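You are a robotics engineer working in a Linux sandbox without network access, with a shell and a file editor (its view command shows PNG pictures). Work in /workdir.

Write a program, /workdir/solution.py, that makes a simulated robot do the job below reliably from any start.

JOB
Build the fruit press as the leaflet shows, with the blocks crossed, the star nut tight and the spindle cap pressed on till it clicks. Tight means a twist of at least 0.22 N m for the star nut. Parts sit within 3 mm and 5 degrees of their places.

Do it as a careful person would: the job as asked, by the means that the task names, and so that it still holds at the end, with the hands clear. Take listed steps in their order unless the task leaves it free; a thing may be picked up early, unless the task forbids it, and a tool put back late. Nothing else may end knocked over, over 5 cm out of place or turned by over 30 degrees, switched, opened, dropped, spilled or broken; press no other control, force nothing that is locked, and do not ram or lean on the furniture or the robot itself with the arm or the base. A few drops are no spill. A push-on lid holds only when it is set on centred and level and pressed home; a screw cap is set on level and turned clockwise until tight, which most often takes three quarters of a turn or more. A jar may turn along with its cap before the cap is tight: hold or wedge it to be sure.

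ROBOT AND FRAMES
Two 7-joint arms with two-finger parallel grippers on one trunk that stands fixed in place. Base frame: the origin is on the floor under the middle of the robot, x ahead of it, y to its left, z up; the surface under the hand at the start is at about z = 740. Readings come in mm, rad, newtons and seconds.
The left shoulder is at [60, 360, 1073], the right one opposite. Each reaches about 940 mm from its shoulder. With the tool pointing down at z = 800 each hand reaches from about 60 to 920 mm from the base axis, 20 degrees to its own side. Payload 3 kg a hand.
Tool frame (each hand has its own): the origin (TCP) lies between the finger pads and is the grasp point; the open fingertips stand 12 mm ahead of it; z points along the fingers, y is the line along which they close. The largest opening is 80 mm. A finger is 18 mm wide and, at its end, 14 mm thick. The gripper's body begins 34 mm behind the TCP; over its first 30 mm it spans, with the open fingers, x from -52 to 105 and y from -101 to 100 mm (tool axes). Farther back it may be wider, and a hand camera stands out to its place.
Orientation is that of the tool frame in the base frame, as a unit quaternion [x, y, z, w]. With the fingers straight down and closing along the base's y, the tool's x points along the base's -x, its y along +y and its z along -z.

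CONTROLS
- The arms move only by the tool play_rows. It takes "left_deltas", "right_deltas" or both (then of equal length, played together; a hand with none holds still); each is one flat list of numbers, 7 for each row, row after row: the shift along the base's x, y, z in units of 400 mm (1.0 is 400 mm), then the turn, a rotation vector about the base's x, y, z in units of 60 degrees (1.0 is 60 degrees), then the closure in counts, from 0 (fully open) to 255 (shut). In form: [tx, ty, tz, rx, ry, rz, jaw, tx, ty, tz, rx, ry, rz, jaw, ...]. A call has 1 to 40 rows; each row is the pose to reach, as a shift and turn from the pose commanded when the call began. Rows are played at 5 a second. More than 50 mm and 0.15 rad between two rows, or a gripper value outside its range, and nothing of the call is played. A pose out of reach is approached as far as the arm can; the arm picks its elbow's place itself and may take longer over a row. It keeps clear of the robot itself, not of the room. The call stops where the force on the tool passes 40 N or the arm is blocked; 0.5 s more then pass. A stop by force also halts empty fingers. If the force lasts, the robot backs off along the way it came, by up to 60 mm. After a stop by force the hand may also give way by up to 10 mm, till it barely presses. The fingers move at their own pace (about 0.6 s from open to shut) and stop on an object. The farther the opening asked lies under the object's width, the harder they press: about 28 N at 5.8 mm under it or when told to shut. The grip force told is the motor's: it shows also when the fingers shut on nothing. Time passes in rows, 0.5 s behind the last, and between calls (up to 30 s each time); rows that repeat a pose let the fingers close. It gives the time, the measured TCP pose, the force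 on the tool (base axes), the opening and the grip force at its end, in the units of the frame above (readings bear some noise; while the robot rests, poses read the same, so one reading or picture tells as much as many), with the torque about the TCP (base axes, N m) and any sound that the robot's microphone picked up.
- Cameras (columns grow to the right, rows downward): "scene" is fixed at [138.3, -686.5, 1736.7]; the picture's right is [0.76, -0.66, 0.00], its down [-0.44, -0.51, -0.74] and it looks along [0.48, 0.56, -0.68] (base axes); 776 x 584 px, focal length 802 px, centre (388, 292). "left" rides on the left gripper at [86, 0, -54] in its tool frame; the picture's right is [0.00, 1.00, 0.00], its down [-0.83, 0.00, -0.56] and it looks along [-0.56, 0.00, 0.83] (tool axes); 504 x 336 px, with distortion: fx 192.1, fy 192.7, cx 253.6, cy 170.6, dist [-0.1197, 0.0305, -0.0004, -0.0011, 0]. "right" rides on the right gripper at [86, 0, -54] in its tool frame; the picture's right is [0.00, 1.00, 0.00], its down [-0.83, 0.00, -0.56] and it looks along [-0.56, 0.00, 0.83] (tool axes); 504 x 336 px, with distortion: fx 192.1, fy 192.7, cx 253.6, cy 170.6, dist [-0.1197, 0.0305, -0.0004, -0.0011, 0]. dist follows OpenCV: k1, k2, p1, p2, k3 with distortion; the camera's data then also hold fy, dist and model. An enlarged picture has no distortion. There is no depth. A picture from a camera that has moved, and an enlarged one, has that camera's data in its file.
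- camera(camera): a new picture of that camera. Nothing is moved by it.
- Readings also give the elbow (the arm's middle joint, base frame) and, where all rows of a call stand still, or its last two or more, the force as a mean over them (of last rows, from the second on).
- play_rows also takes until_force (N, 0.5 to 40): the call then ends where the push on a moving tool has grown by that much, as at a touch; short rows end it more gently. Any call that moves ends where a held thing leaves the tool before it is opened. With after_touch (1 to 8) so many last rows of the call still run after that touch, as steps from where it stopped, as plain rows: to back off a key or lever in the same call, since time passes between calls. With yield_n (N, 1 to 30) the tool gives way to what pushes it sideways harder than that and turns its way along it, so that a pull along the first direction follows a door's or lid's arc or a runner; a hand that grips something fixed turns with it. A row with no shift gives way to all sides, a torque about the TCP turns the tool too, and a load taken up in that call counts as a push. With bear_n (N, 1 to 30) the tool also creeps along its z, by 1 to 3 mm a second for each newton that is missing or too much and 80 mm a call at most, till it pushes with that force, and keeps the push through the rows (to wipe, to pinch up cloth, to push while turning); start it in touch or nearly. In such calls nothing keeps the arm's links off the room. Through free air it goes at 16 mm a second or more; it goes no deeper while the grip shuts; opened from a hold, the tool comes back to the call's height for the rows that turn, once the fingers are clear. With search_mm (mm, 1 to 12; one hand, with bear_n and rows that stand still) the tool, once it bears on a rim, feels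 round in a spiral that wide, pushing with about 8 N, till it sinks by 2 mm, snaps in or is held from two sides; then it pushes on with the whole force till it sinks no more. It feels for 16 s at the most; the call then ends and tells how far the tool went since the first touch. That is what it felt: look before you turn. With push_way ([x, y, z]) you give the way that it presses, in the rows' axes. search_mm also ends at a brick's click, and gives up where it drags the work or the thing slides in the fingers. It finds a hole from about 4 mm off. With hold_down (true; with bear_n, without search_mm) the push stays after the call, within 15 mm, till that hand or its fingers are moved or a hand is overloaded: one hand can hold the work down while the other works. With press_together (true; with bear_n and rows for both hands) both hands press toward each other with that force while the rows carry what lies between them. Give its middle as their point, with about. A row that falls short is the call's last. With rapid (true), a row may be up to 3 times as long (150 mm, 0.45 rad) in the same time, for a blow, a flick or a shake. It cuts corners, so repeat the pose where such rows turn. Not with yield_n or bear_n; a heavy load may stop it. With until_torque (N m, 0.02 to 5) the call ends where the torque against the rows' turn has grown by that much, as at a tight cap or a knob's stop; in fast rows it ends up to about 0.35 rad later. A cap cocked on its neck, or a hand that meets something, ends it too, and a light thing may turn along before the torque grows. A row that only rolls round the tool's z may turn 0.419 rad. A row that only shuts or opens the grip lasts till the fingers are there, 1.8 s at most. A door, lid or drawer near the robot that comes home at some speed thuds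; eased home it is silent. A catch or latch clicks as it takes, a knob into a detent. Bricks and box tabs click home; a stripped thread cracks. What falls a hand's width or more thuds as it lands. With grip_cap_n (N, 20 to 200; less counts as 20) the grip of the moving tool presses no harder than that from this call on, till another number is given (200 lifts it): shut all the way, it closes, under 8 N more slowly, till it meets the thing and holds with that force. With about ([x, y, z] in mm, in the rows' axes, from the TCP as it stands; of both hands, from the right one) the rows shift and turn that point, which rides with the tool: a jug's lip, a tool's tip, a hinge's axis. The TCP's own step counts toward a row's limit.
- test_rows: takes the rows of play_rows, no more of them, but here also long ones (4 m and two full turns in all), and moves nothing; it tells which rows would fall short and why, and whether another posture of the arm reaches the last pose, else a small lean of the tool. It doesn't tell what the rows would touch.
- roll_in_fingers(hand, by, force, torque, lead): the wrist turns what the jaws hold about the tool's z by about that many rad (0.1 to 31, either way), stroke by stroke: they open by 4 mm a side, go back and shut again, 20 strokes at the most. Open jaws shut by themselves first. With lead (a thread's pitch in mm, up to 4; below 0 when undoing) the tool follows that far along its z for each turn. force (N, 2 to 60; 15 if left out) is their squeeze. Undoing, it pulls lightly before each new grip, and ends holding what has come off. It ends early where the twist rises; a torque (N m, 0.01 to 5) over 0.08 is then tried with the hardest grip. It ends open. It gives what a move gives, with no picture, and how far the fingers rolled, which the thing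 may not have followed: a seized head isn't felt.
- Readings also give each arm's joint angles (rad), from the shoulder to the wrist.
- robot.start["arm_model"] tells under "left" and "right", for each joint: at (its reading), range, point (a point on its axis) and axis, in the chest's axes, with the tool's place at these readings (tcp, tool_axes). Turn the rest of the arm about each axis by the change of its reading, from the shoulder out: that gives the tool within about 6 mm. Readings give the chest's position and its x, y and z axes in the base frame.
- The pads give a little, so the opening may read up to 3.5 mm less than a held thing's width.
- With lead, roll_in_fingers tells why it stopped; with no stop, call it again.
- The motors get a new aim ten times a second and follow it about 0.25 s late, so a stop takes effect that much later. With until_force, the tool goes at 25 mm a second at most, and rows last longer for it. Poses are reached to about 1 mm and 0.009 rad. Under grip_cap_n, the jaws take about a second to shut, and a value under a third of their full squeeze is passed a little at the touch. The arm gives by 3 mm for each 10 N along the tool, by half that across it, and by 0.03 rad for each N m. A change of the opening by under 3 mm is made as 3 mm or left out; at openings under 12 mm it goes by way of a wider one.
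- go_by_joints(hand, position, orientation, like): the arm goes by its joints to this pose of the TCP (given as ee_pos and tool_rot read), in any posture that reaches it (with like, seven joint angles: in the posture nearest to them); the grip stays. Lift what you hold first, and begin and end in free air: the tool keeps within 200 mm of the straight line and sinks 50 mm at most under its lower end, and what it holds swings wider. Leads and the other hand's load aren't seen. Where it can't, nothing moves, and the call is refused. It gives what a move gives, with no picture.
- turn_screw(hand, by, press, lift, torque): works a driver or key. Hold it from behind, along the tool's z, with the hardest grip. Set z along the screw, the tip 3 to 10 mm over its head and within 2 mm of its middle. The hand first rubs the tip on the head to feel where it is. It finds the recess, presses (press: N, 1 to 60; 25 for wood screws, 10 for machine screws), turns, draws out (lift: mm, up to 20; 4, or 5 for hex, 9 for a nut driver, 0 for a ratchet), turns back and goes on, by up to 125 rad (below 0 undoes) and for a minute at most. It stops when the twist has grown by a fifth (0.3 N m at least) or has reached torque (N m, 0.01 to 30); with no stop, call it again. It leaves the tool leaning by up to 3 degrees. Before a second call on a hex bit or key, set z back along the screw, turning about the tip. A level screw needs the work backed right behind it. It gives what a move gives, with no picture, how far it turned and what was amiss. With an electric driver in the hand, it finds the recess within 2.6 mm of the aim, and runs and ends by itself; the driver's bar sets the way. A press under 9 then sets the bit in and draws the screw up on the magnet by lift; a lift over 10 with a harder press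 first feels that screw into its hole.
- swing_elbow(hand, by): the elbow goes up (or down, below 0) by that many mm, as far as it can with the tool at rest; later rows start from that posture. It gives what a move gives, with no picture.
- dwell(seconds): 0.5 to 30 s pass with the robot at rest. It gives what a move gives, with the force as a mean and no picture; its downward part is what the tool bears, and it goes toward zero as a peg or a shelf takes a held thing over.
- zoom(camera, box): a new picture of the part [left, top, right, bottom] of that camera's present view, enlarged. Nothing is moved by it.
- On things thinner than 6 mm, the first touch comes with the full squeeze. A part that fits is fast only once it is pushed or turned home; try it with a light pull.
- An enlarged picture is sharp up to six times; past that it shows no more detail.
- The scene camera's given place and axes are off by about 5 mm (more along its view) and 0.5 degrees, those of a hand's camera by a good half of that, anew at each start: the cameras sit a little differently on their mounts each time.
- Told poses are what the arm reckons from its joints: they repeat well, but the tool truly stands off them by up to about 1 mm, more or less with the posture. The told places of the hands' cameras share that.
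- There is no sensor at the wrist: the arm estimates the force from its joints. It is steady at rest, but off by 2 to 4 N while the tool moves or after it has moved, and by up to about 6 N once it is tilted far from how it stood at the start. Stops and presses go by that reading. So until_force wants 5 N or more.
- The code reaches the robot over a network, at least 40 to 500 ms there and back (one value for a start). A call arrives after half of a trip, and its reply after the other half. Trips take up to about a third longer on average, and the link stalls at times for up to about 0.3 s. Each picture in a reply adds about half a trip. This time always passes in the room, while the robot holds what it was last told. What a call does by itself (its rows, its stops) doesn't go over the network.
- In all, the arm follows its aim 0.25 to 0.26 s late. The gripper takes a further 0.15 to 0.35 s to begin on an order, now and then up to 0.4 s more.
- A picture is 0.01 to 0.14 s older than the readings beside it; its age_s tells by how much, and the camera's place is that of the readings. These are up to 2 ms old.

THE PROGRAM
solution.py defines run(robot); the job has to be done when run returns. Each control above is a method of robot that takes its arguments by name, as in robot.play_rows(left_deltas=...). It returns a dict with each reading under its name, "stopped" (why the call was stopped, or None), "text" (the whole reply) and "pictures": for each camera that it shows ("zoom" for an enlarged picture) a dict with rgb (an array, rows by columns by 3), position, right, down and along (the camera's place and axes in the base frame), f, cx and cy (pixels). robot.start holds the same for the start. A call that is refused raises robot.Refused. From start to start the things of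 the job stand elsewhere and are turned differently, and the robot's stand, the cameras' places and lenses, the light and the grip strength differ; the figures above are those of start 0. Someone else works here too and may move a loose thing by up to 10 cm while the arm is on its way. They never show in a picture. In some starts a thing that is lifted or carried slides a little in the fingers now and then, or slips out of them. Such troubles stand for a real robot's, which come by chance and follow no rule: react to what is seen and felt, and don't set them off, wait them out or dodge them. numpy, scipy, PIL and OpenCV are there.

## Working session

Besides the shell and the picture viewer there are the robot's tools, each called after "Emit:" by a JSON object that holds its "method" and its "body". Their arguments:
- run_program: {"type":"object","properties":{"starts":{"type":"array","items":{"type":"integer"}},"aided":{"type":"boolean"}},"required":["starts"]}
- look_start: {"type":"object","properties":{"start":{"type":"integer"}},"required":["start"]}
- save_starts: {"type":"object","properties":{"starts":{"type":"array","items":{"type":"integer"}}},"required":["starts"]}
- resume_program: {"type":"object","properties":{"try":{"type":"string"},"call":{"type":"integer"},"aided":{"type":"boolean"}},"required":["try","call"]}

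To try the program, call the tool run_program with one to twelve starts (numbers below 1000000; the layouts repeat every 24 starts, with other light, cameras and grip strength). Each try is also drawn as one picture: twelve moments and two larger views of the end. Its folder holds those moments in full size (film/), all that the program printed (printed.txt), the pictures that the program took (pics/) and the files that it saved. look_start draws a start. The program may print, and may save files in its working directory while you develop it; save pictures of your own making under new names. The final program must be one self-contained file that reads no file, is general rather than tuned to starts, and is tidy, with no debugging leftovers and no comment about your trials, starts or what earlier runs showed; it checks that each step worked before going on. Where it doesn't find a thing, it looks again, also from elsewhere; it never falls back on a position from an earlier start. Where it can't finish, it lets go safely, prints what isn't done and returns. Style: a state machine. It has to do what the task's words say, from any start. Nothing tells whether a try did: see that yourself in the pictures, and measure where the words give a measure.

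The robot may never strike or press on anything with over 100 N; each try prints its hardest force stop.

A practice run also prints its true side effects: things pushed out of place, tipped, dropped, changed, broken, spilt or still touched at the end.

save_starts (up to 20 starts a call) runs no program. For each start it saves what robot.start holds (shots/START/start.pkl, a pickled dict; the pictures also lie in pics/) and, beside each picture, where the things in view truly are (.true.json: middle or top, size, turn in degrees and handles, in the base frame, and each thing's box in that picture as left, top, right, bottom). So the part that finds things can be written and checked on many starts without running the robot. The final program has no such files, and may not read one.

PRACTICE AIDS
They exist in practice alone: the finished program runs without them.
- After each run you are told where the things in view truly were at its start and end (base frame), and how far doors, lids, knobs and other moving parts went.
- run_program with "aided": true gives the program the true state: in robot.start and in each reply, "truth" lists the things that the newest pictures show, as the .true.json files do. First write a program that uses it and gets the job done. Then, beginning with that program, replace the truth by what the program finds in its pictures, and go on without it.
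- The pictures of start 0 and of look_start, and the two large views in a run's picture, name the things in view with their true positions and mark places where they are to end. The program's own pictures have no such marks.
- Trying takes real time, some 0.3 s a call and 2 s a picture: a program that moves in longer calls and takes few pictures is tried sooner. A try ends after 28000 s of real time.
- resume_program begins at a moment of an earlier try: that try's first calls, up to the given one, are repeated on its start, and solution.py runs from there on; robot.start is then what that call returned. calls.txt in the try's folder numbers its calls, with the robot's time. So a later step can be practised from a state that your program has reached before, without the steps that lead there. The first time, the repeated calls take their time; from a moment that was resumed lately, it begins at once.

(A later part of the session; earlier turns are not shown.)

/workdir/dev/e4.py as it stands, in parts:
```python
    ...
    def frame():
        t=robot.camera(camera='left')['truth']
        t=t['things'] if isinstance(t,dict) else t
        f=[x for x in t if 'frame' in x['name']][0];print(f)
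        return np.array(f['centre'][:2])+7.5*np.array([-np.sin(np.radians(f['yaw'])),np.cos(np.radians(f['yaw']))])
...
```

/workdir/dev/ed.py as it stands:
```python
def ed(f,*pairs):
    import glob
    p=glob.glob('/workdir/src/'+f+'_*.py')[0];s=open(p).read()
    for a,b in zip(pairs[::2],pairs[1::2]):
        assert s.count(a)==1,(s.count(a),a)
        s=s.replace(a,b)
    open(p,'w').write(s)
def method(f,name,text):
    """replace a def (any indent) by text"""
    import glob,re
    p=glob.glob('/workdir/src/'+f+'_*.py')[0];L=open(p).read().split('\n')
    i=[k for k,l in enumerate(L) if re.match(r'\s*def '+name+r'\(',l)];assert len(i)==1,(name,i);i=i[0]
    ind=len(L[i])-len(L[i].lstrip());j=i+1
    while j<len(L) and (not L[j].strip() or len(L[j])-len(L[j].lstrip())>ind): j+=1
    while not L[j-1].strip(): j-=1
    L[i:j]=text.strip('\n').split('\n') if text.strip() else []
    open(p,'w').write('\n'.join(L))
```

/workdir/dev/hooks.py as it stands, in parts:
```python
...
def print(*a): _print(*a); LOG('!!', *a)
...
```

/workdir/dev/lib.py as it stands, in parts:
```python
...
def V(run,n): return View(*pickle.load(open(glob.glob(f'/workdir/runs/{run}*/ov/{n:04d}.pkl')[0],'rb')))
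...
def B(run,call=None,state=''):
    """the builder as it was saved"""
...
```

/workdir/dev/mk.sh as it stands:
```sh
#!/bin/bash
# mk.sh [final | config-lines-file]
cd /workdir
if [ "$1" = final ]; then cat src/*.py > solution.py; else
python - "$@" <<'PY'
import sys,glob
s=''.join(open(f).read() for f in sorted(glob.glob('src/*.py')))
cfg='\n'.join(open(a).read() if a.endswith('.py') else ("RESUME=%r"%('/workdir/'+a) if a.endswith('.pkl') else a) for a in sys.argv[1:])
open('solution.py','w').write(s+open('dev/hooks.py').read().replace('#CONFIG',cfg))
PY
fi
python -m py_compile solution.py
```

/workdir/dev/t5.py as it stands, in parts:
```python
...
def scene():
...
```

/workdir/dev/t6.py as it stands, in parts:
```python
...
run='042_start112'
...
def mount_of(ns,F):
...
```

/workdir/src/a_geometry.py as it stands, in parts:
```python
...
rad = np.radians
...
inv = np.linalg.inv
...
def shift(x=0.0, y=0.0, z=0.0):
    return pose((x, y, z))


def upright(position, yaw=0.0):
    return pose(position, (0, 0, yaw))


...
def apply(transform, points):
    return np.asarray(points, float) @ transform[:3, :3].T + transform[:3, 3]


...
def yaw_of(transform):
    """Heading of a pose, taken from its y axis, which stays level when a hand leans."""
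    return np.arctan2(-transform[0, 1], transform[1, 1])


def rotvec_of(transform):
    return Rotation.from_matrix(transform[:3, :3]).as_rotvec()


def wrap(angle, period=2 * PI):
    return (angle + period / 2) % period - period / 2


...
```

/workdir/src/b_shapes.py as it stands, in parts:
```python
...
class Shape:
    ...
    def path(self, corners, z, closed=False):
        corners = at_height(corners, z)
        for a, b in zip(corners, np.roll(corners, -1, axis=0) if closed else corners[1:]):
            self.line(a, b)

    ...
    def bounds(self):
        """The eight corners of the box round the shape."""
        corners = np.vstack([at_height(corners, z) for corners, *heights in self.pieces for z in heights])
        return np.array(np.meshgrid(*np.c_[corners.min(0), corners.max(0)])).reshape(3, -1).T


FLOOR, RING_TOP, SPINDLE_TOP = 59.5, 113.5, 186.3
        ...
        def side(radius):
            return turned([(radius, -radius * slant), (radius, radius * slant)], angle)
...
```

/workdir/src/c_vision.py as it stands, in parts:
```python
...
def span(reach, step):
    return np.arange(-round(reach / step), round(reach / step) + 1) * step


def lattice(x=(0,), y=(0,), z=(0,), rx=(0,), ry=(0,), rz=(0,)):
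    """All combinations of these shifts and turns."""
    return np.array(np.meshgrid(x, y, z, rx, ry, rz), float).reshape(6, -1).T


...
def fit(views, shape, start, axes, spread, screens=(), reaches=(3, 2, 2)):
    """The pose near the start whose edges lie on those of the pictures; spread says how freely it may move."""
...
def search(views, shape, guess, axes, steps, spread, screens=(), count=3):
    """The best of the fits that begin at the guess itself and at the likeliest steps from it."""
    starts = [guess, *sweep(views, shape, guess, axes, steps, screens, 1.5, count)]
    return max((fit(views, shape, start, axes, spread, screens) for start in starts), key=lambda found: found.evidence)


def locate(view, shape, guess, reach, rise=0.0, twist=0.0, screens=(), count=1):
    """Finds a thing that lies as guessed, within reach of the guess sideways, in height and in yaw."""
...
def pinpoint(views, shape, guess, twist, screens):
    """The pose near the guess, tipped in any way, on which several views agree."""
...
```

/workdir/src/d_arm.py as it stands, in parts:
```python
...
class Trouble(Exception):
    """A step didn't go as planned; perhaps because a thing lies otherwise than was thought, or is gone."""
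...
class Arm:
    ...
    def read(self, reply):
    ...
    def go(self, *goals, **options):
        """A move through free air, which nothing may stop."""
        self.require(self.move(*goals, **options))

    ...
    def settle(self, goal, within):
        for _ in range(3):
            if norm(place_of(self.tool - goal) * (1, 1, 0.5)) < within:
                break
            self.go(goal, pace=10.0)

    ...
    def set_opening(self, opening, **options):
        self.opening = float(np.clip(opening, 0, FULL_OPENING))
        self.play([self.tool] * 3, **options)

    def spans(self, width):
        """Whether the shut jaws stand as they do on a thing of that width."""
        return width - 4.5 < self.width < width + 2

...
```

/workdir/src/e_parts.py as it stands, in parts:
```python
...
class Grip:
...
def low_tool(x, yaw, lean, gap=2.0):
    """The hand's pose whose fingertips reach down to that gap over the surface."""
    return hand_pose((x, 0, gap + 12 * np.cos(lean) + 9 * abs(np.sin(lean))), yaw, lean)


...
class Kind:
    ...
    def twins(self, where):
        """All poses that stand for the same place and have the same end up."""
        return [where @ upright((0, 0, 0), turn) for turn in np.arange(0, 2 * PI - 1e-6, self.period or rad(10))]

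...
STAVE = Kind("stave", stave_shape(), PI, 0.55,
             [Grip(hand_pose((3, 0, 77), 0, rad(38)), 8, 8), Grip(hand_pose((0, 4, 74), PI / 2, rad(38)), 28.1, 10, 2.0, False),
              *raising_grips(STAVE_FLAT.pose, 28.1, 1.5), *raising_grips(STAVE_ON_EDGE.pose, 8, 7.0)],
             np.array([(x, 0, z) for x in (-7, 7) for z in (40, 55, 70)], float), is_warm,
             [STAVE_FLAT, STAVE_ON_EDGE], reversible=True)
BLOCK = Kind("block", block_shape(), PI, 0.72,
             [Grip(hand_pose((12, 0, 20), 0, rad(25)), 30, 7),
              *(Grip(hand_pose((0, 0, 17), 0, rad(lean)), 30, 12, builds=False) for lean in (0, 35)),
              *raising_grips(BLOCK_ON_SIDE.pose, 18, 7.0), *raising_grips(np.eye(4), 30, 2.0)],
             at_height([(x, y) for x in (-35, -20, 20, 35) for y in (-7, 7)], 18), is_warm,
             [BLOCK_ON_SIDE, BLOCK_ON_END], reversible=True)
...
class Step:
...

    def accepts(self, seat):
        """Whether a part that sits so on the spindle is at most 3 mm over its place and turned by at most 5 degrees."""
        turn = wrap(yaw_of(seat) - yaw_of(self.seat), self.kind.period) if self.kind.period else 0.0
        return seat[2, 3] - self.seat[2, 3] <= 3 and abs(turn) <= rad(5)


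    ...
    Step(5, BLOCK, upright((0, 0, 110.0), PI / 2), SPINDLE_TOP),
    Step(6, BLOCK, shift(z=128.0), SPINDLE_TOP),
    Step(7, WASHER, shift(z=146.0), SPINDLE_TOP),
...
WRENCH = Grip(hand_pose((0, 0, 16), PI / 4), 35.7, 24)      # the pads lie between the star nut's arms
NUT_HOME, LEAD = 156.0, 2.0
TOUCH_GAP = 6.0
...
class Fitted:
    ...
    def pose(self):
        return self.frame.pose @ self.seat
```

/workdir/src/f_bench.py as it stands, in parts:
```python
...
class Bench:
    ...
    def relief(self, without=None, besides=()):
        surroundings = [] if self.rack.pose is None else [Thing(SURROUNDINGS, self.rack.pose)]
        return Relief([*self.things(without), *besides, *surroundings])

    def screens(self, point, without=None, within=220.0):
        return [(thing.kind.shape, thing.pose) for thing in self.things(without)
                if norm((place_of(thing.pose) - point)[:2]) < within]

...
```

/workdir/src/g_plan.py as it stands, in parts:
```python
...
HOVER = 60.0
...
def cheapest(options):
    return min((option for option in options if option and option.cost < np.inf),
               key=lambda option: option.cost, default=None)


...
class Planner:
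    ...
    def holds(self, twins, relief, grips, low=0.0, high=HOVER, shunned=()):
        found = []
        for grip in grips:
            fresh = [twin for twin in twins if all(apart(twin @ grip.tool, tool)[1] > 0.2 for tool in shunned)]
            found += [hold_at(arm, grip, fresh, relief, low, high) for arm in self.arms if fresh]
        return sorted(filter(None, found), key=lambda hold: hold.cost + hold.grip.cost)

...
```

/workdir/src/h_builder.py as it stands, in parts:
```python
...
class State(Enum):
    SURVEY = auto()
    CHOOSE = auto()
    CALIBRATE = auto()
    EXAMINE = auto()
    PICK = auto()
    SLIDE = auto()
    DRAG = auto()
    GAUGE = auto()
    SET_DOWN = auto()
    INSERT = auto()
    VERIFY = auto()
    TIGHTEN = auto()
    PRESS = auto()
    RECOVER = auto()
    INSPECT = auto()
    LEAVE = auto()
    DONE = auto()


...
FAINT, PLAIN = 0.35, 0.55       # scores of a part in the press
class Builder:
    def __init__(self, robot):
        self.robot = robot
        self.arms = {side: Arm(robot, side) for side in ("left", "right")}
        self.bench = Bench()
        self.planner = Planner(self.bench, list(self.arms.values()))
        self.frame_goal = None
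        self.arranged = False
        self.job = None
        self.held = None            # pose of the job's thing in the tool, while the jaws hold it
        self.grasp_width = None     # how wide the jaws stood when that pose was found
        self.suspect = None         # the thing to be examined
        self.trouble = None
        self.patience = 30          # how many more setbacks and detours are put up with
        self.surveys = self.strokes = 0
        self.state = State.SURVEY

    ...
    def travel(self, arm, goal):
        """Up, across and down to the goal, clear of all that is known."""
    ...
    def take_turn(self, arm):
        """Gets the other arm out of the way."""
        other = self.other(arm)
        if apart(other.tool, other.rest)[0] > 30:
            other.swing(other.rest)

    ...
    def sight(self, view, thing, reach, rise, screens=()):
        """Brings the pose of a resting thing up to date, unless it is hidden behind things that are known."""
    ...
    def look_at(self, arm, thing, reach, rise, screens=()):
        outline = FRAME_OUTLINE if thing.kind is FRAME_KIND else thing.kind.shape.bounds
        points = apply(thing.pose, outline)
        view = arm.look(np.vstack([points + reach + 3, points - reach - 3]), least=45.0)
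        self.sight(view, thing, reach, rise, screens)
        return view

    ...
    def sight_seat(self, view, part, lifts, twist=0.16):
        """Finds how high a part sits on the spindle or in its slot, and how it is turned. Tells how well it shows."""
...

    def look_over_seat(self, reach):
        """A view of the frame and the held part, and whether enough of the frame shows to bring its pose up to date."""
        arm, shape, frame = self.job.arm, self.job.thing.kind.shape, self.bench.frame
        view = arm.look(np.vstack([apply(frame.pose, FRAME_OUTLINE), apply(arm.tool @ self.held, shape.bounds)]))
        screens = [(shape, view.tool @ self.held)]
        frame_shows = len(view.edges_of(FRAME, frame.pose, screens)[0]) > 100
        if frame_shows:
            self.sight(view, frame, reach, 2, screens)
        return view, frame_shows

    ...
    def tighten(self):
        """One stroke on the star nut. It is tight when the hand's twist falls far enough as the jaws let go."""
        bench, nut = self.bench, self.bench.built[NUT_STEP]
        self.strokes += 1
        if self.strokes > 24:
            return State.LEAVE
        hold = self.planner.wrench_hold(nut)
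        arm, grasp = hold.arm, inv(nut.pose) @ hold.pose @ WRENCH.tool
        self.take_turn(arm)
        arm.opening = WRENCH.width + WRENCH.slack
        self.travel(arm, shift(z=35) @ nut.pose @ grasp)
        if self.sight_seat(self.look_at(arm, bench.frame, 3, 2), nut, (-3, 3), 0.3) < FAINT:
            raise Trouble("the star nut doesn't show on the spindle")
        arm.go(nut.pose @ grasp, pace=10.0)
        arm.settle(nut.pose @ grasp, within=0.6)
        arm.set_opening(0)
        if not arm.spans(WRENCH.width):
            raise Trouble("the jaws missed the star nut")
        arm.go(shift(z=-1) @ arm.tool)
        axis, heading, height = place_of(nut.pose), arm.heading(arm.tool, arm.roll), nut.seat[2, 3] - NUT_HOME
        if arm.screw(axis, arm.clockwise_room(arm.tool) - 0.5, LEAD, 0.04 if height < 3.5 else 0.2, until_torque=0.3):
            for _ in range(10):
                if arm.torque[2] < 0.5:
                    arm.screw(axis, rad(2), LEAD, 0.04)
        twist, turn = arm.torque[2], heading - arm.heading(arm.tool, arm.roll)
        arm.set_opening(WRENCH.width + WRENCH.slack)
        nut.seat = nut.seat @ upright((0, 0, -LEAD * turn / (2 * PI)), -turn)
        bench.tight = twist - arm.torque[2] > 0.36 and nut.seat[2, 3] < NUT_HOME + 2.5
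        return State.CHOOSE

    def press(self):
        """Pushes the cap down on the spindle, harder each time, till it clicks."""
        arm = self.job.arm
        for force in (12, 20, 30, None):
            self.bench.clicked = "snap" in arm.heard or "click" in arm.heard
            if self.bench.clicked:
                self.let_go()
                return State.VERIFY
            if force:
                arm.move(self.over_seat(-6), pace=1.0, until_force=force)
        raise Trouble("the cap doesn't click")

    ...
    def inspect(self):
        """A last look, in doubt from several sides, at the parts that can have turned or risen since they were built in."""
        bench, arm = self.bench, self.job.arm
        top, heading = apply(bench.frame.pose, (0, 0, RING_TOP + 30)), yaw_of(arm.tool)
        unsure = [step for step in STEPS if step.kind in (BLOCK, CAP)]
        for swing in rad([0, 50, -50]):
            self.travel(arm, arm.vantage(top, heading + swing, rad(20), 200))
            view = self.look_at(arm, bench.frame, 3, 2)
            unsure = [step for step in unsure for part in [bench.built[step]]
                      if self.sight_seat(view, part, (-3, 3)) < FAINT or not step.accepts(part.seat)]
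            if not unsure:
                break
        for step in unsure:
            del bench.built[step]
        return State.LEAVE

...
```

View /workdir/dev/m.png

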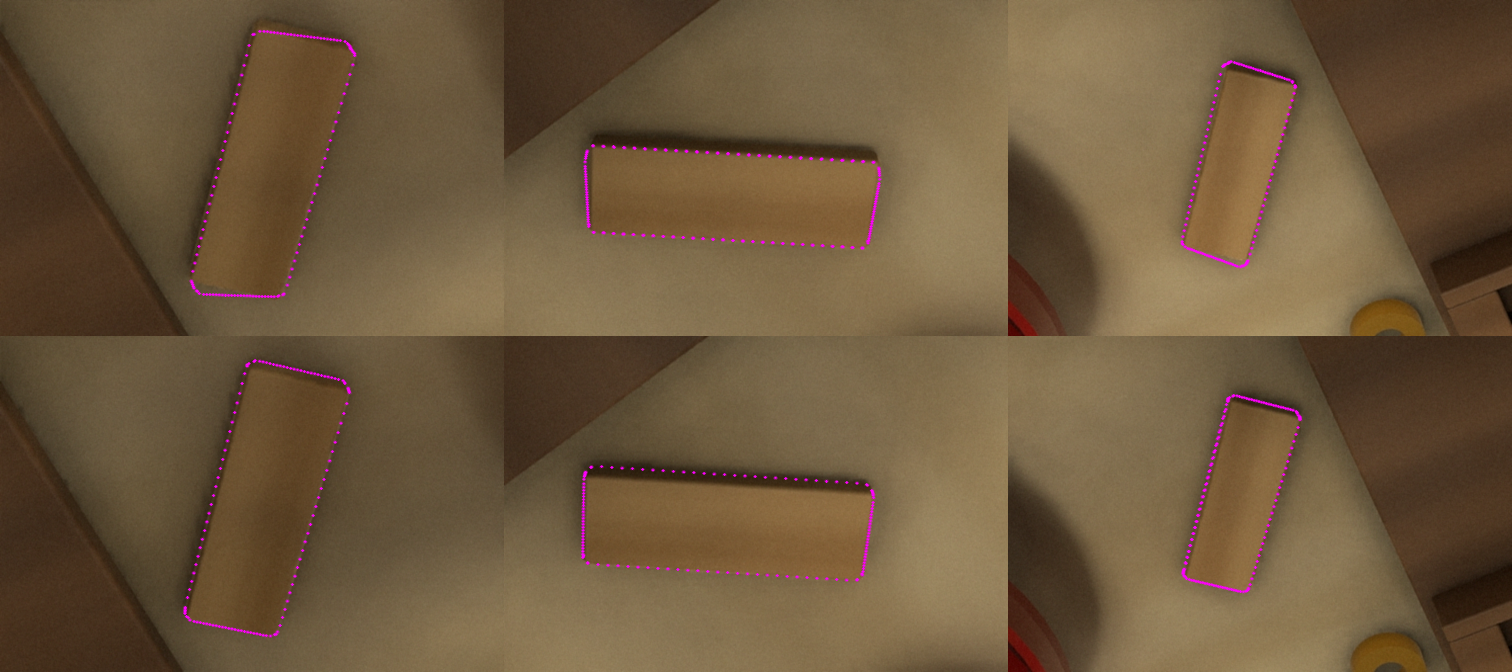

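```bash
cd /workdir/dev; export OMP_NUM_THREADS=1 OPENBLAS_NUM_THREADS=1; sed -n '/^class Sighting/,/^def pinpoint/p' ../src/c_vision.py; cat > t7.py <<'E'
from t6 import *
m=mount_of([45,48,52,56,59,62],upright((734,-48,741),rad(-83)))
b,th=scene();bench=b.bench;p0=th.pose
ex=[n for n in ns if 620<n<936 and Z(run,n).focal>600]
for i in range(0,len(ex)-2,3):
    vs=[Z(run,n,m) for n in ex[i:i+3]];scr=bench.screens(th.middle,without=th)
    for dz in (0,-2):
        g=shift(z=dz)@p0
        s=pinpoint(vs,STAVE.shape,g,0.2,scr)
        starts=[locate(v,STAVE.shape,g,15,0,.2,scr,3).pose for v in vs]
        ls=[]
        for st in starts:
            ax=shift(*apply(st,STAVE.shape.bounds.mean(0)))
            ls.append(fit(vs,STAVE.shape,search(vs,STAVE.shape,st,ax,lattice(span(3,1),span(3,1),span(6,1),rz=span(.04,.02)),(3,3,3,1e-5,1e-5,.1),scr).pose,ax,(3,3,3,1e-5,1e-5,.1),scr))
        print(ex[i],'tip %.2f ev %.0f n %d'%(s.pose[2,0],s.evidence,s.count),['%.0f z%.1f'%(l.evidence,l.pose[2,3]) for l in ls])
E
timeout 300 python t7.py | tail -14
```

```text
class Sighting:
    pose: np.ndarray
    score: float        # share of the edges in sight that the picture shows
    count: int = 0      # of the edge points in sight
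    closure: float = 0.0    # the score of the side that shows least

    @property
    def evidence(self):
        return self.count * (self.score - 0.4)


class View:
    """An undistorted picture from a hand camera."""

    def __init__(self, picture, mount, width):
        told = np.eye(4)
        told[:3] = np.stack([picture[key] for key in ("right", "down", "along", "position")], axis=1)
        self.told = pose(place_of(told), rotvec_of(told))
        self.picture, self.width = picture, width
        self.tool = self.told @ inv(CAMERA_IN_TOOL)
        self.camera = self.told @ mount
        self.focal, self.centre = picture["f"], np.array([picture["cx"], picture["cy"]]) - 0.5
        self.image = cv2.GaussianBlur(np.asarray(picture["rgb"], np.float32), (0, 0), 0.6)
        self.fields = {}
        self.grain = float(np.median(norm(np.diff(self.image, axis=1), axis=2)))
        self.screens = hand_screens(self.tool, width)

    def pixels(self, points):
        seen = apply(inv(self.camera), points)
        return seen[..., :2] / np.maximum(seen[..., 2:], 1.0) * self.focal + self.centre

    def holds(self, pixels, margin=3):
        return ((pixels > margin) & (pixels < np.array(self.image.shape[1::-1]) - 1 - margin)).all(-1)

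    def scale_at(self, point):
        """Pixels to a mm."""
        return self.focal / max(apply(inv(self.camera), point)[2], 1.0)

    def sees(self, points, screens=(), margin=0.5):
        seen = self.holds(self.pixels(points))
        for shape, where in (*self.screens, *screens):
            back = inv(where)
            seen[seen] = ~shape.hides(apply(back, points[seen]), apply(back, place_of(self.camera)), margin)
        return seen

    def at_level(self, where, height):
        """The pose moved along its line of sight to that height."""
        eye, spot = place_of(self.camera), place_of(where)
        return shift(*(spot - eye) * (height - spot[2]) / (spot[2] - eye[2])) @ where

    def colours(self, points):
        return sample(self.image, self.pixels(points)[None], cv2.BORDER_REPLICATE)[0]

    def edges_of(self, shape, where, screens):
        """The edge points in sight and their tangents, in the shape's axes."""
        points, tangents = shape.edges(apply(inv(where), place_of(self.camera)))
        seen = self.sees(apply(where, points), screens)
        return points[seen], tangents[seen]

    def ways(self, points, tangents, where):
        return unit(self.pixels(apply(where, points + 0.1 * tangents)) - self.pixels(apply(where, points)))

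    def agreement(self, shape, guess, axes, steps, screens, blur):
        """How well the shape lies on edges when the guess is moved by each of the steps."""
        points, tangents = self.edges_of(shape, guess, screens)
        scores = np.zeros(len(steps))
        if len(points) < 8:
            return scores
        few = np.linspace(0, len(points) - 1, min(len(points), 300)).astype(int)
        points, tangents = points[few], tangents[few]
        turns, groups = np.unique(steps[:, 3:], axis=0, return_inverse=True)
        for group, turn in enumerate(turns):
            chosen, swung = groups.ravel() == group, stepped(guess, axes, (0, 0, 0, *turn))
            moved = apply(swung, points) + (steps[chosen, :3] @ axes[:3, :3].T)[:, None]
            found = sample(self.directions(blur), self.pixels(moved))
            scores[chosen] = (found * doubled(self.ways(points, tangents, swung))).sum((1, 2))
        return scores

    def directions(self, blur):
        if blur not in self.fields:
            self.fields[blur] = edge_field(self.image, blur)
        return self.fields[blur]

    def nearest_edges(self, pixels, ways, reach):
        """For each pixel, how far across its way an edge lies, and how strong that is."""
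        across = turned(ways, PI / 2)
        steps = np.arange(-reach - 1, reach + 1.01, 0.5)
        profile = np.mean([sample(self.image, pixels[:, None] + steps[:, None] * across[:, None] + along * ways[:, None],
                                  cv2.BORDER_REPLICATE, cv2.INTER_CUBIC) for along in (-1.5, 0, 1.5)], axis=0)
        slope = norm(profile[:, 2:] - profile[:, :-2], axis=2)
        before, here, after, steps = slope[:, :-2], slope[:, 1:-1], slope[:, 2:], steps[2:-2]
        merit = np.minimum(here, 25) * np.exp(-(steps / reach) ** 2) * ((here >= before) & (here > after))
        best = np.arange(len(pixels)), merit.argmax(1)
        bend = np.minimum(before[best] - 2 * here[best] + after[best], -1e-6)
        offsets = steps[best[1]] + 0.25 * np.clip((before[best] - after[best]) / bend, -1, 1)
        return offsets, here[best] * (merit[best] > 0) * (here[best] > 1.5 + 1.5 * self.grain)


def sweep(views, shape, guess, axes, steps, screens=(), blur=1.0, count=1):
    """Of the guess moved by each step, the poses that lie better on edges than all near them."""
    scores = sum(view.agreement(shape, guess, axes, steps, screens, blur) for view in views) - 1e-6 * norm(steps, axis=1)
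    steps = steps[np.argsort(-scores)[:400 * count - 399]]
    corners = apply(inv(axes) @ guess, shape.bounds) @ Rotation.from_rotvec(-steps[:, 3:]).as_matrix() + steps[:, None, :3]
    outlines = np.hstack([view.pixels(apply(axes, corners)).reshape(len(steps), -1) for view in views])
    outdone = KDTree(outlines).query_pairs(3.5 * blur, p=np.inf, output_type="ndarray")[:, 1]
    return [stepped(guess, axes, step) for step in np.delete(steps, outdone, axis=0)[:count]]


def fit(views, shape, start, axes, spread, screens=(), reaches=(3, 2, 2)):
    """The pose near the start whose edges lie on those of the pictures; spread says how freely it may move."""
    seen = [(view, points, tangents) for view in views
            for points, tangents in [view.edges_of(shape, start, screens)] if len(points) >= 8]
    if not seen:
        return Sighting(start, 0.0)

    def pixels_at(amounts):
        return [view.pixels(apply(stepped(start, axes, amounts), points)) for view, points, _ in seen]

    def misses(amounts):
        return ((np.vstack(pixels_at(amounts)) - np.vstack(pixels)) * across).sum(1) - offsets

    change = np.zeros(6)
    for reach in reaches:
        pixels = pixels_at(change)
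        ways = [view.ways(points, tangents, stepped(start, axes, change)) for view, points, tangents in seen]
        across = turned(np.vstack(ways), PI / 2)
        offsets, strength = np.hstack([view.nearest_edges(at, way, reach) for (view, _, _), at, way in zip(seen, pixels, ways)])
        slopes = np.stack([(misses(change + 1e-4 * way) - misses(change)) / 1e-4 for way in np.eye(6)], axis=1)
        for _ in range(4):
            miss = misses(change)
            weights = np.minimum(strength / 15, 1) / (1 + (miss / (0.25 * reach)) ** 2) / 0.7 ** 2
            change -= np.linalg.solve(slopes.T @ (slopes * weights[:, None]) + np.diag(np.power(spread, -2.0)),
                                      slopes.T @ (weights * miss) + change / np.square(spread))
    directions = np.vstack([sample(view.directions(1.0), at[None])[0] for (view, _, _), at in zip(seen, pixels_at(change))])
    shown = (abs(misses(change)) < 1.2) & (strength > 0) & ((directions * doubled(np.vstack(ways))).sum(1) > 0.05)
    facing = across * np.sign((np.vstack([at - at.mean(0) for at in pixels]) * across).sum(1, keepdims=True))
    sides = [facing @ way > 0.75 for way in circle(1.0, 12)]
    closure = min((shown[side].mean() for side in sides if side.sum() >= 6), default=0.0)
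    return Sighting(stepped(start, axes, change), float(shown.mean()), len(shown), float(closure))


def search(views, shape, guess, axes, steps, spread, screens=(), count=3):
    """The best of the fits that begin at the guess itself and at the likeliest steps from it."""
    starts = [guess, *sweep(views, shape, guess, axes, steps, screens, 1.5, count)]
    return max((fit(views, shape, start, axes, spread, screens) for start in starts), key=lambda found: found.evidence)


def locate(view, shape, guess, reach, rise=0.0, twist=0.0, screens=(), count=1):
    """Finds a thing that lies as guessed, within reach of the guess sideways, in height and in yaw."""
    middle = apply(guess, shape.points.mean(0))
    pixel, axes = 1 / view.scale_at(middle), shift(*middle)
    unmoved = fit([view], shape, guess, axes, (3, 3, max(rise, 1e-3), 1e-5, 1e-5, max(twist, 1e-5)), screens)
    if reach <= 1.5 * pixel:
        return unmoved
    step, size = max(reach / 10, pixel), norm((apply(guess, shape.points) - middle)[:, :2], axis=1).max()
    steps = lattice(span(reach, step), span(reach, step), span(rise, 2.5 * step), rz=span(twist, 1.5 * step / size))
    nearer = (2.5 * step if step > 1.5 * pixel else 0.0, min(rise, 6 * step), min(twist, 3 * step / size))
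    found = [locate(view, shape, where, *nearer, screens)
             for where in sweep([view], shape, guess, axes, steps, screens, max(1.0, 0.5 * step / pixel), count)]
    return max([*found, unmoved], key=lambda sighting: sighting.score)


def pinpoint(views, shape, guess, twist, screens):
627 tip -0.29 ev 97 n 426 ['124 z744.4', '81 z743.6', '121 z744.4']
627 tip -0.29 ev 107 n 430 ['123 z744.4', '101 z744.7', '122 z744.4']
678 tip 0.06 ev 109 n 407 ['107 z744.3', '106 z744.3', '97 z744.3']
678 tip -0.28 ev 113 n 430 ['97 z744.3', '98 z743.1', '91 z744.3']
728 tip -0.29 ev 95 n 430 ['145 z744.6', '102 z744.6', '108 z744.6']
728 tip -0.02 ev 153 n 383 ['152 z744.6', '106 z744.6', '148 z744.6']
777 tip 0.16 ev 107 n 411 ['101 z744.2', '115 z744.5', '70 z743.0']
777 tip 0.08 ev 107 n 407 ['84 z743.0', '72 z743.0', '113 z744.5']
827 tip 0.24 ev 96 n 389 ['136 z744.6', '85 z744.7', '135 z744.6']
827 tip -0.01 ev 133 n 379 ['133 z744.6', '133 z744.6', '93 z743.2']
876 tip -0.30 ev 97 n 427 ['93 z743.0', '95 z743.0', '92 z744.5']
876 tip -0.29 ev 109 n 430 ['84 z743.7', '107 z744.5', '108 z744.5']
926 tip -0.30 ev 106 n 428 ['93 z743.3', '118 z744.1', '118 z744.1']
926 tip -0.03 ev 118 n 381 ['120 z744.1', '98 z743.4', '118 z744.1']
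```

```bash
cd /workdir/dev; export OMP_NUM_THREADS=1 OPENBLAS_NUM_THREADS=1; cat r4.py | head -40; python - <<'E'
from ed import *
method('c','pinpoint','''
def pinpoint(views, shape, guess, twist, screens):
    """The pose near the guess on which several views agree; tipped otherwise than the guess only if that fits clearly better."""
    steps = lattice(span(4, 2), span(4, 2), span(18, 3), span(0.45, 0.09), span(0.45, 0.09), span(twist / 2, 0.1))
    spread, middle = (3, 3, 3, 0.1, 0.1, 0.1), shape.bounds.mean(0)
    starts = [locate(view, shape, guess, 15, 0, twist, screens, 3).pose for view in views]
    untipped = max((search(views, shape, start, shift(*apply(start, middle)), lattice(span(3, 1), span(3, 1), span(6, 1)),
                           (3, 3, 3, 1e-5, 1e-5, 0.1), screens) for start in starts), key=lambda sighting: sighting.evidence)
    for _ in range(2):
        found = []
        for view, start in zip(views, starts):
            axes = pose(apply(start, middle), rotvec_of(view.camera))
            found.append(fit(views, shape, search(views, shape, start, axes, steps, spread, screens).pose, axes, spread, screens))
        best = max(found, key=lambda sighting: sighting.evidence)
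        starts = [best.pose] * len(views)
    return untipped if untipped.evidence > 0.8 * best.evidence > 0 else best
''')
ed('e','''    Step(6, BLOCK, shift(z=128.0), SPINDLE_TOP),''','''    UPPER_BLOCK_STEP := Step(6, BLOCK, shift(z=128.0), SPINDLE_TOP),''',
'''NUT_HOME, LEAD''','''BLOCK_END = Grip(low_tool(37, 0, rad(22), 13.2), 30, 22)    # beside the nut and just over the staves
NUT_HOME, LEAD''',
'''    def accepts(self, seat):
        """Whether a part that sits so on the spindle is at most 3 mm over its place and turned by at most 5 degrees."""
        turn = wrap(yaw_of(seat) - yaw_of(self.seat), self.kind.period) if self.kind.period else 0.0
        return seat[2, 3] - self.seat[2, 3] <= 3 and abs(turn) <= rad(5)
''','''    def turn(self, seat):
        """How far a part that sits so on the spindle is turned from its place."""
        return wrap(yaw_of(seat) - yaw_of(self.seat), self.kind.period) if self.kind.period else 0.0

    def accepts(self, seat):
        """Whether a part that sits so on the spindle is at most 3 mm over its place and turned by at most 5 degrees."""
        return seat[2, 3] - self.seat[2, 3] <= 3 and abs(self.turn(seat)) <= rad(5)
''')
ed('h','''    TIGHTEN = auto()
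''','''    TIGHTEN = auto()
    ALIGN = auto()
''',
'''        self.surveys = self.strokes = 0
''','''        self.surveys = self.strokes = self.alignments = 0
''',
'''        if self.sight_seat(self.look_at(arm, bench.frame, 3, 2), nut, (-3, 3), 0.3) < FAINT:
            raise Trouble("the star nut doesn't show on the spindle")
''','''        view = self.look_at(arm, bench.frame, 3, 2)
        if self.sight_seat(view, nut, (-3, 3), 0.3) < FAINT:
            raise Trouble("the star nut doesn't show on the spindle")
        if self.alignments < 3 and self.block_has_turned(view):
            return State.ALIGN
''',
'''    def look_over_seat(self, reach):''','''    def block_has_turned(self, view):
        """Whether the upper block shows askew; if so, its seat is brought up to date."""
        block = self.bench.built[UPPER_BLOCK_STEP]
        seat = block.seat
        askew = self.sight_seat(view, block, (-1, 1.1), 0.5) > FAINT and abs(UPPER_BLOCK_STEP.turn(block.seat)) > rad(3.5)
        block.seat = seat @ upright((0, 0, 0), askew * yaw_of(inv(seat) @ block.seat))
        return askew

    def look_over_seat(self, reach):''',
'''    def press(self):
        """Pushes''','''    def align(self):
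        """Takes the upper block by one end and turns it back across the lower one, while the nut is still loose."""
        bench, block = self.bench, self.bench.built[UPPER_BLOCK_STEP]
        self.alignments += 1
        back = upright((0, 0, 0), -UPPER_BLOCK_STEP.turn(block.seat))
        print(f"the upper block has turned by {abs(np.degrees(yaw_of(back))):.0f} degrees")
        hold = cheapest(self.planner.holds(BLOCK.twins(block.pose), bench.relief(), [BLOCK_END]))
        if hold is None:
            raise Trouble("no hand can take the upper block")
        arm, goal = hold.arm, hold.pose @ BLOCK_END.tool
        self.take_turn(arm)
        arm.opening = BLOCK_END.width + BLOCK_END.slack
        self.travel(arm, shift(z=HOVER) @ goal)
        arm.settle(shift(z=12) @ goal, within=0.8)
        arm.go(goal, pace=3.0, until_force=8)
        arm.set_opening(0)
        if arm.spans(BLOCK_END.width):
            arm.go(hold.pose @ back @ BLOCK_END.tool, pace=1.0)
            block.seat = block.seat @ back
        arm.set_opening(BLOCK_END.width + 8)
        arm.go(shift(z=HOVER) @ arm.tool, pace=10.0)
        return State.CHOOSE

    def press(self):
        """Pushes''')
E
timeout 300 python t6.py | tail -7 &
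cat > t8.py <<'E'
from lib import *
import re
out=[]
for d in sorted(glob.glob('/workdir/runs/041_*')+glob.glob('/workdir/runs/040_*')):
    fs=sorted(glob.glob(d+'/st/*_tighten.pkl'));run=os.path.basename(d);row=[]
    ks=sorted(int(os.path.basename(g)[:4]) for g in glob.glob(d+'/ov/*.pkl'))
    for f in fs[::2]:
        n=int(os.path.basename(f)[:4]);b=B(run+'/',n,'tighten');v=V(run,min(k for k in ks if k>n))
        b.sight(v,b.bench.frame,3,2);b.sight_seat(v,b.bench.built[NUT_STEP],(-3,3),.3)
        blk=b.bench.built[UPPER_BLOCK_STEP];s0=blk.seat;sc=b.sight_seat(v,blk,(-1,1.1),.5);t=np.degrees(UPPER_BLOCK_STEP.turn(blk.seat))
        blk.seat=s0@upright((0,0,0),rad(12));sc2=b.sight_seat(v,blk,(-1,1.1),.5);t2=np.degrees(UPPER_BLOCK_STEP.turn(blk.seat));blk.seat=s0
        row.append('%.1f/%.2f(%.0f)'%(t,sc,t2))
    hs=b.planner.holds(BLOCK.twins(blk.pose@upright((0,0,0),-.2)),(setattr(blk,'seat',s0@upright((0,0,0),-.2)),b.bench.relief())[1],[BLOCK_END])
    print(run[4:],*row,[(h.arm.side[0],round(float(h.cost),1)) for h in hs],flush=True)
E
timeout 500 python t8.py; wait
```

```text
from lib import *
import re
for d in sorted(glob.glob('/workdir/runs/033_start51')+glob.glob('/workdir/runs/03[89]_*')+glob.glob('/workdir/runs/040_*'))[int(sys.argv[1])::2]:
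    run=os.path.basename(d);L=open(d+'/log.txt').read()
    pics=sorted(int(os.path.basename(g)[:4]) for g in glob.glob(d+'/ov/*.pkl'))
    marks=[(m[1],int(m[2])) for m in re.finditer(r'== (\w+) #(\d+)',L)];done=0
    for (st,n),(_,e) in zip(marks,marks[1:]):
        if st!='EXAMINE' or e==n or done>3: continue
        try: b=B(run+'/',n,st.lower())
        except Exception: continue
        t=b.suspect;bench=b.bench
        if t.kind is not CAP: continue
        done+=1
        views=[V(run,k) for k in pics if n<k<=e];t0=time.time()
        gs=[t,Thing(CAP,bench.best_lie(t,views,15).pose)]
        F=[pinpoint(views,CAP.shape,g.pose,0.0 if g.is_round else 0.2,bench.screens(t.middle,without=t)) for g in gs]
        print(run[:3],run[9:],n,' | '.join('%.2f/%.2f e%.0f %s ax%s'%(s.score,s.closure,s.evidence,apply(s.pose,(0,0,9)).round(1).tolist(),s.pose[:3,2].round(2).tolist()) for s in F),'%.0fs'%(time.time()-t0),flush=True)
start83 0.1/0.56(0) 0.1/0.49(0) 0.1/0.60(0) 0.1/0.48(0) -0.1/0.60(-0) [('l', 0.3), ('r', 0.9)]
start84 -1.3/0.55(1) -1.4/0.58(1) -1.3/0.58(-1) -1.3/0.61(-1) -1.7/0.53(-2) [('l', 0.3), ('r', 0.3)]
start86 -0.1/0.63(-0) -0.2/0.54(-0) -0.2/0.55(-0) -0.3/0.54(-0) -0.5/0.79(-0) [('l', 0.8), ('r', 1.1)]
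start87 -1.6/0.60(-2) -1.8/0.62(-2) -0.7/0.88(-1) 1.2/0.52(1) 0.2/0.59(0) [('l', 0.3)]
start88 -0.6/0.71(-1) -0.7/0.71(-1) -0.5/0.73(-1) -0.7/0.62(-1) -1.0/0.66(-1) [('r', 0.3), ('l', 1.3)]
start89 -0.1/0.71(-0) -0.1/0.86(-0) -0.1/0.77(-0) -0.1/0.79(-0) -0.1/0.76(-0) [('l', 0.3)]
start90 -0.2/0.70(-0) -0.4/0.72(-0) -0.5/0.58(-0) -0.4/0.57(-0) -0.6/0.59(-1) [('l', 0.3)]
start91 0.1/0.54(0) 0.1/0.57(0) 0.1/0.63(0) 0.1/0.95(0) 0.1/0.97(0) [('l', 0.8), ('r', 1.5)]
start92 0.2/0.46(0) 0.2/0.64(0) 0.2/0.60(0) 0.1/0.55(0) 0.1/0.65(0) [('l', 0.3), ('r', 1.3)]
start93 1.2/0.42(1) 0.1/0.84(0) 0.2/0.85(0) 0.2/0.79(0) 1.2/0.52(1) [('l', 0.3)]
start94 0.1/0.74(0) -0.1/0.82(-0) 0.0/0.78(-0) -0.1/0.88(-0) -0.1/0.80(-0) [('l', 0.3), ('r', 1.8)]
start95 0.1/0.54(0) 0.1/0.63(0) 0.0/0.64(0) -0.1/0.59(-0) 0.1/0.75(0) [('l', 0.8), ('r', 1.1)]
start100 0.2/0.65(0) 0.1/0.86(0) 0.1/0.82(0) -0.7/0.72(-1) -0.1/0.82(-1) [('l', 0.3)]
start101 0.0/0.51(0) 0.1/0.62(0) 0.1/0.59(0) 0.1/0.62(0) -0.2/0.66(-0) [('l', 0.3), ('r', 0.3)]
start102 0.4/0.51(0) 0.4/0.67(-1) 0.3/0.68(-0) 0.3/0.66(-1) 5.1/0.32(-1) [('l', 0.3), ('r', 1.8)]
start103 -0.1/0.49(-0) -0.2/0.59(-0) -0.1/0.56(-0) -0.1/0.59(-0) -0.4/0.57(-0) [('l', 0.3), ('r', 1.2)]
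start104 0.4/0.64(1) 0.2/0.65(0) 0.2/0.71(0) 0.3/0.59(0) [('l', 2.0), ('r', 3.0)]
start105 0.4/0.48(0) 0.2/0.64(0) 0.2/0.66(0) 0.3/0.66(0) 0.1/0.77(0) [('l', 0.3), ('r', 0.3)]
start108 -0.3/0.63(-0) -0.3/0.55(-0) -0.4/0.58(-0) -0.6/0.60(-1) -0.8/0.60(-1) [('l', 0.3), ('r', 0.3)]
start116 -0.1/0.54(-0) -0.1/0.61(-0) -0.1/0.64(-0) -0.2/0.55(-0) -0.4/0.57(-0) [('l', 0.3), ('r', 1.3)]
start96 0.3/0.78(0) 0.2/0.78(0) -0.0/0.68(-0) 0.1/0.62(-0) 2.7/0.44(3) [('l', 0.3), ('r', 2.4)]
start97 -0.2/0.72(-0) -0.2/0.67(-0) -0.3/0.66(-0) -0.0/0.70(-0) -1.1/0.57(-1) [('l', 0.3), ('r', 0.6)]
start98 0.5/0.52(0) 0.5/0.44(0) 0.4/0.45(0) 0.1/0.35(0) -0.4/0.29(0) [('l', 0.3), ('r', 0.3)]
start99 0.2/0.57(0) 0.1/0.59(0) 0.1/0.56(0) 0.1/0.55(0) 0.1/0.55(0) [('l', 0.3), ('r', 0.3)]
627 [645.69  64.64 744.39] [-0. -1. -0.] 0.73 -> [645.69  64.64 744.55] [ 0. -1. -0.] 4
678 [645.77  64.59 744.36] [-0. -1. -0.] 0.69 -> [645.77  64.59 744.55] [-0. -1.  0.] 4
728 [646.07  64.94 744.55] [-0. -1. -0.] 0.81 -> [646.07  64.94 744.55] [ 0. -1.  0.] 4
777 [646.02  64.81 744.43] [-0. -1. -0.] 0.69 -> [646.02  64.81 744.55] [-0. -1. -0.] 4
827 [645.83  64.98 744.65] [-0. -1.  0.] 0.75 -> [645.83  64.98 744.65] [-0. -1.  0.] 4
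876 [645.86  64.48 744.26] [-0. -1.  0.] 0.68 -> [645.86  64.48 744.55] [ 0. -1.  0.] 4
926 [645.87  64.5  744.07] [-0. -1.  0.] 0.7 -> [645.87  64.5  744.55] [-0. -1.  0.] 4
```

```bash
cd /workdir/dev; export OMP_NUM_THREADS=1 OPENBLAS_NUM_THREADS=1; cat > r5.py <<'E'
from lib import *
import re,inspect
src=open('/workdir/src/c_vision.py').read();s=src[src.index('def pinpoint'):];s=s[:s.index('else best')+9]
exec(s.replace('def pinpoint','def both').replace('return untipped if untipped.evidence > 0.8 * best.evidence > 0 else best','return untipped,best'))
for d in sorted(glob.glob('/workdir/runs/03[6789]_*')+glob.glob('/workdir/runs/04[01]_*'))[::-1][int(sys.argv[1])::2]:
    run=os.path.basename(d)
    if not os.path.exists(d+'/log.txt'): continue
    L=open(d+'/log.txt').read()
    pics=sorted(int(os.path.basename(g)[:4]) for g in glob.glob(d+'/ov/*.pkl'))
    marks=[(m[1],int(m[2])) for m in re.finditer(r'== (\w+) #(\d+)',L)];done=0
    for (st,n),(_,e) in zip(marks,marks[1:]):
        if st!='EXAMINE' or e==n or done>2: continue
        try: b=B(run+'/',n,st.lower())
        except Exception: continue
        t=b.suspect;bench=b.bench
        views=[V(run,k) for k in pics if n<k<=e]
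        if len(views)<3: continue
        done+=1
        u,w=both(views,t.kind.shape,t.pose,0.0 if t.is_round else 0.2,bench.screens(t.middle,without=t))
        tip=np.degrees(np.arccos(np.clip(u.pose[2,:3]@w.pose[2,:3],-1,1)))
        if w.score+w.closure>0.8 and (tip>2.5 or (u.score+u.closure<0.95)):
            print(run,n,t.kind.name,'tip %.0f'%tip,'level %.0f (%.2f) best %.0f (%.2f)'%(u.evidence,u.score+u.closure,w.evidence,w.score+w.closure),'LEVEL' if u.evidence>.8*w.evidence>0 else '',apply(w.pose,t.kind.shape.bounds.mean(0)).round(1),w.pose[2,:3],flush=True)
E
timeout 170 python r5.py 0 > r5a.txt & timeout 170 python r5.py 1 > r5b.txt; wait; cat r5a.txt r5b.txt
```

```text
041_start97 563 star nut tip 13 level -5 (0.69) best 270 (1.42)  [542.9 392.7 751.9] [-0.16 -0.16  0.98]
041_start108 574 star nut tip 12 level 6 (0.69) best 327 (1.60)  [539.7 186.4 752.1] [-0.1  -0.18  0.98]
041_start108 791 spindle cap tip 34 level 9 (0.63) best 134 (1.70)  [850.5 166.7 753.2] [ 0.55 -0.    0.83]
040_start94 725 spindle cap tip 37 level 0 (0.58) best 114 (1.46)  [579.1 479.3 753.2] [0.58 0.13 0.8 ]
```

```bash
cd /workdir; cat > dev/cfg_askew.py <<'E'
_ch0 = Builder.choose
def _ch(self):
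    n = len(self.bench.built)
    if n == 13:
        UPPER_BLOCK_STEP.seat = upright((0, 0, 128.0), rad(-10 if self.bench.frame.pose[1, 3] < 43 else 18))
    if n == 17 and UPPER_BLOCK_STEP.seat[0, 1] != 0:
        UPPER_BLOCK_STEP.seat = shift(z=128.0); self.bench.built[UPPER_BLOCK_STEP].seat = shift(z=128.0)
    return _ch0(self)
Builder.choose = _ch
E
dev/mk.sh dev/cfg_askew.py; cp -r src bak/src_043
```

```text
(no output)
```

Emit:
{"method": "run_program", "body": {"starts": [109,117]}}

```text
start 109: the program ran to its end; ended at 1372 s after 746 calls; force stops 0; side effects: none; picture: runs/043_start109/film.png
truly, at the start (base frame, mm): fruit press frame middle [736.0, 13.0, 833.0], turned -89.0 degrees; press stave middle [820.0, 390.0, 790.0], turned 0.0 degrees; press stave middle [820.0, 340.0, 790.0], turned 0.0 degrees; press stave middle [820.0, 290.0, 790.0], turned 0.0 degrees; press stave middle [820.0, 240.0, 790.0], turned 0.0 degrees; press stave middle [820.0, 190.0, 790.0], turned 0.0 degrees; press stave middle [745.0, 390.0, 790.0], turned 0.0 degrees; press stave middle [745.0, 340.0, 790.0], turned 0.0 degrees; press stave middle [745.0, 290.0, 790.0], turned 0.0 degrees; press stave middle [745.0, 240.0, 790.0], turned 0.0 degrees; press stave middle [745.0, 190.0, 790.0], turned 0.0 degrees; drain plate middle [799.0, -188.0, 753.0], turned -82.0 degrees; half plate middle [846.0, -310.0, 767.0], turned -82.0 degrees; press block middle [700.0, -202.0, 753.0], turned -82.0 degrees; half plate middle [767.0, -321.0, 767.0], turned -82.0 degrees; press block middle [636.0, -212.0, 753.0], turned -82.0 degrees
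truly, at the end (base frame, mm): fruit press frame middle [627.0, 18.0, 833.0], turned -88.0 degrees; press stave middle [687.0, 2.0, 840.0], turned -107.0 degrees; press stave middle [580.0, -1.0, 840.0], turned 109.0 degrees; press stave middle [601.0, -28.0, 840.0], turned -35.0 degrees; press stave middle [635.0, -38.0, 840.0], turned 2.0 degrees; press stave middle [599.0, 62.0, 840.0], turned 37.0 degrees; press stave middle [686.0, 37.0, 840.0], turned -71.0 degrees; press stave middle [665.0, 64.0, 840.0], turned -35.0 degrees; press stave middle [631.0, 74.0, 840.0], turned 1.0 degrees; press stave middle [580.0, 34.0, 840.0], turned 74.0 degrees; press stave middle [668.0, -26.0, 840.0], turned 38.0 degrees; drain plate middle [634.0, 18.0, 809.0], turned -90.0 degrees; half plate middle [658.0, 19.0, 827.0], turned -88.0 degrees; press block middle [632.0, 18.0, 859.0], turned 1.0 degrees; half plate middle [609.0, 18.0, 827.0], turned 91.0 degrees; press block middle [634.0, 18.0, 877.0], turned -89.0 degrees
the upper block has turned by 10 degrees
The fruit press is built.
built 18 calls 746 t 1371.7

start 117: the program ran to its end; ended at 1449 s after 770 calls; force stops 0; side effects: none; picture: runs/043_start117/film.png
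truly, at the start (base frame, mm): fruit press frame middle [753.0, 50.0, 833.0], turned -89.0 degrees; press stave middle [820.0, 440.0, 790.0], turned 0.0 degrees; press stave middle [820.0, 390.0, 790.0], turned 0.0 degrees; press stave middle [820.0, 340.0, 790.0], turned 0.0 degrees; press stave middle [820.0, 290.0, 790.0], turned 0.0 degrees; press stave middle [820.0, 240.0, 790.0], turned 0.0 degrees; press stave middle [745.0, 440.0, 790.0], turned 0.0 degrees; press stave middle [745.0, 390.0, 790.0], turned 0.0 degrees; press stave middle [745.0, 340.0, 790.0], turned 0.0 degrees; press stave middle [745.0, 290.0, 790.0], turned 0.0 degrees; press stave middle [745.0, 240.0, 790.0], turned 0.0 degrees; drain plate middle [804.0, -152.0, 753.0], turned -87.0 degrees; half plate middle [838.0, -277.0, 767.0], turned -87.0 degrees; press block middle [704.0, -156.0, 753.0], turned -87.0 degrees; half plate middle [759.0, -281.0, 767.0], turned -87.0 degrees; press block middle [639.0, -159.0, 753.0], turned -87.0 degrees
truly, at the end (base frame, mm): fruit press frame middle [626.0, 66.0, 833.0], turned -88.0 degrees; press stave middle [664.0, 112.0, 840.0], turned -34.0 degrees; press stave middle [579.0, 47.0, 840.0], turned 110.0 degrees; press stave middle [630.0, 122.0, 840.0], turned 2.0 degrees; press stave middle [579.0, 82.0, 840.0], turned 73.0 degrees; press stave middle [598.0, 110.0, 840.0], turned 38.0 degrees; press stave middle [686.0, 85.0, 840.0], turned 109.0 degrees; press stave middle [601.0, 20.0, 840.0], turned -34.0 degrees; press stave middle [634.0, 11.0, 840.0], turned 2.0 degrees; press stave middle [686.0, 50.0, 840.0], turned 74.0 degrees; press stave middle [666.0, 22.0, 840.0], turned 38.0 degrees; drain plate middle [632.0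, 66.0, 809.0], turned -106.0 degrees; half plate middle [657.0, 67.0, 827.0], turned -88.0 degrees; press block middle [633.0, 67.0, 877.0], turned -88.0 degrees; half plate middle [609.0, 66.0, 827.0], turned 92.0 degrees; press block middle [632.0, 67.0, 859.0], turned 2.0 degrees
pick: the drain plate doesn't show where it was
examine: the drain plate is not there
the upper block has turned by 18 degrees
The fruit press is built.
built 18 calls 770 t 1448.6
```

```bash
cd /workdir; dev/mk.sh final; grep -c "harness\|pickle\|_ch0" solution.py; tail -4 solution.py
```

```text
0


def run(robot):
    Builder(robot).run()
```

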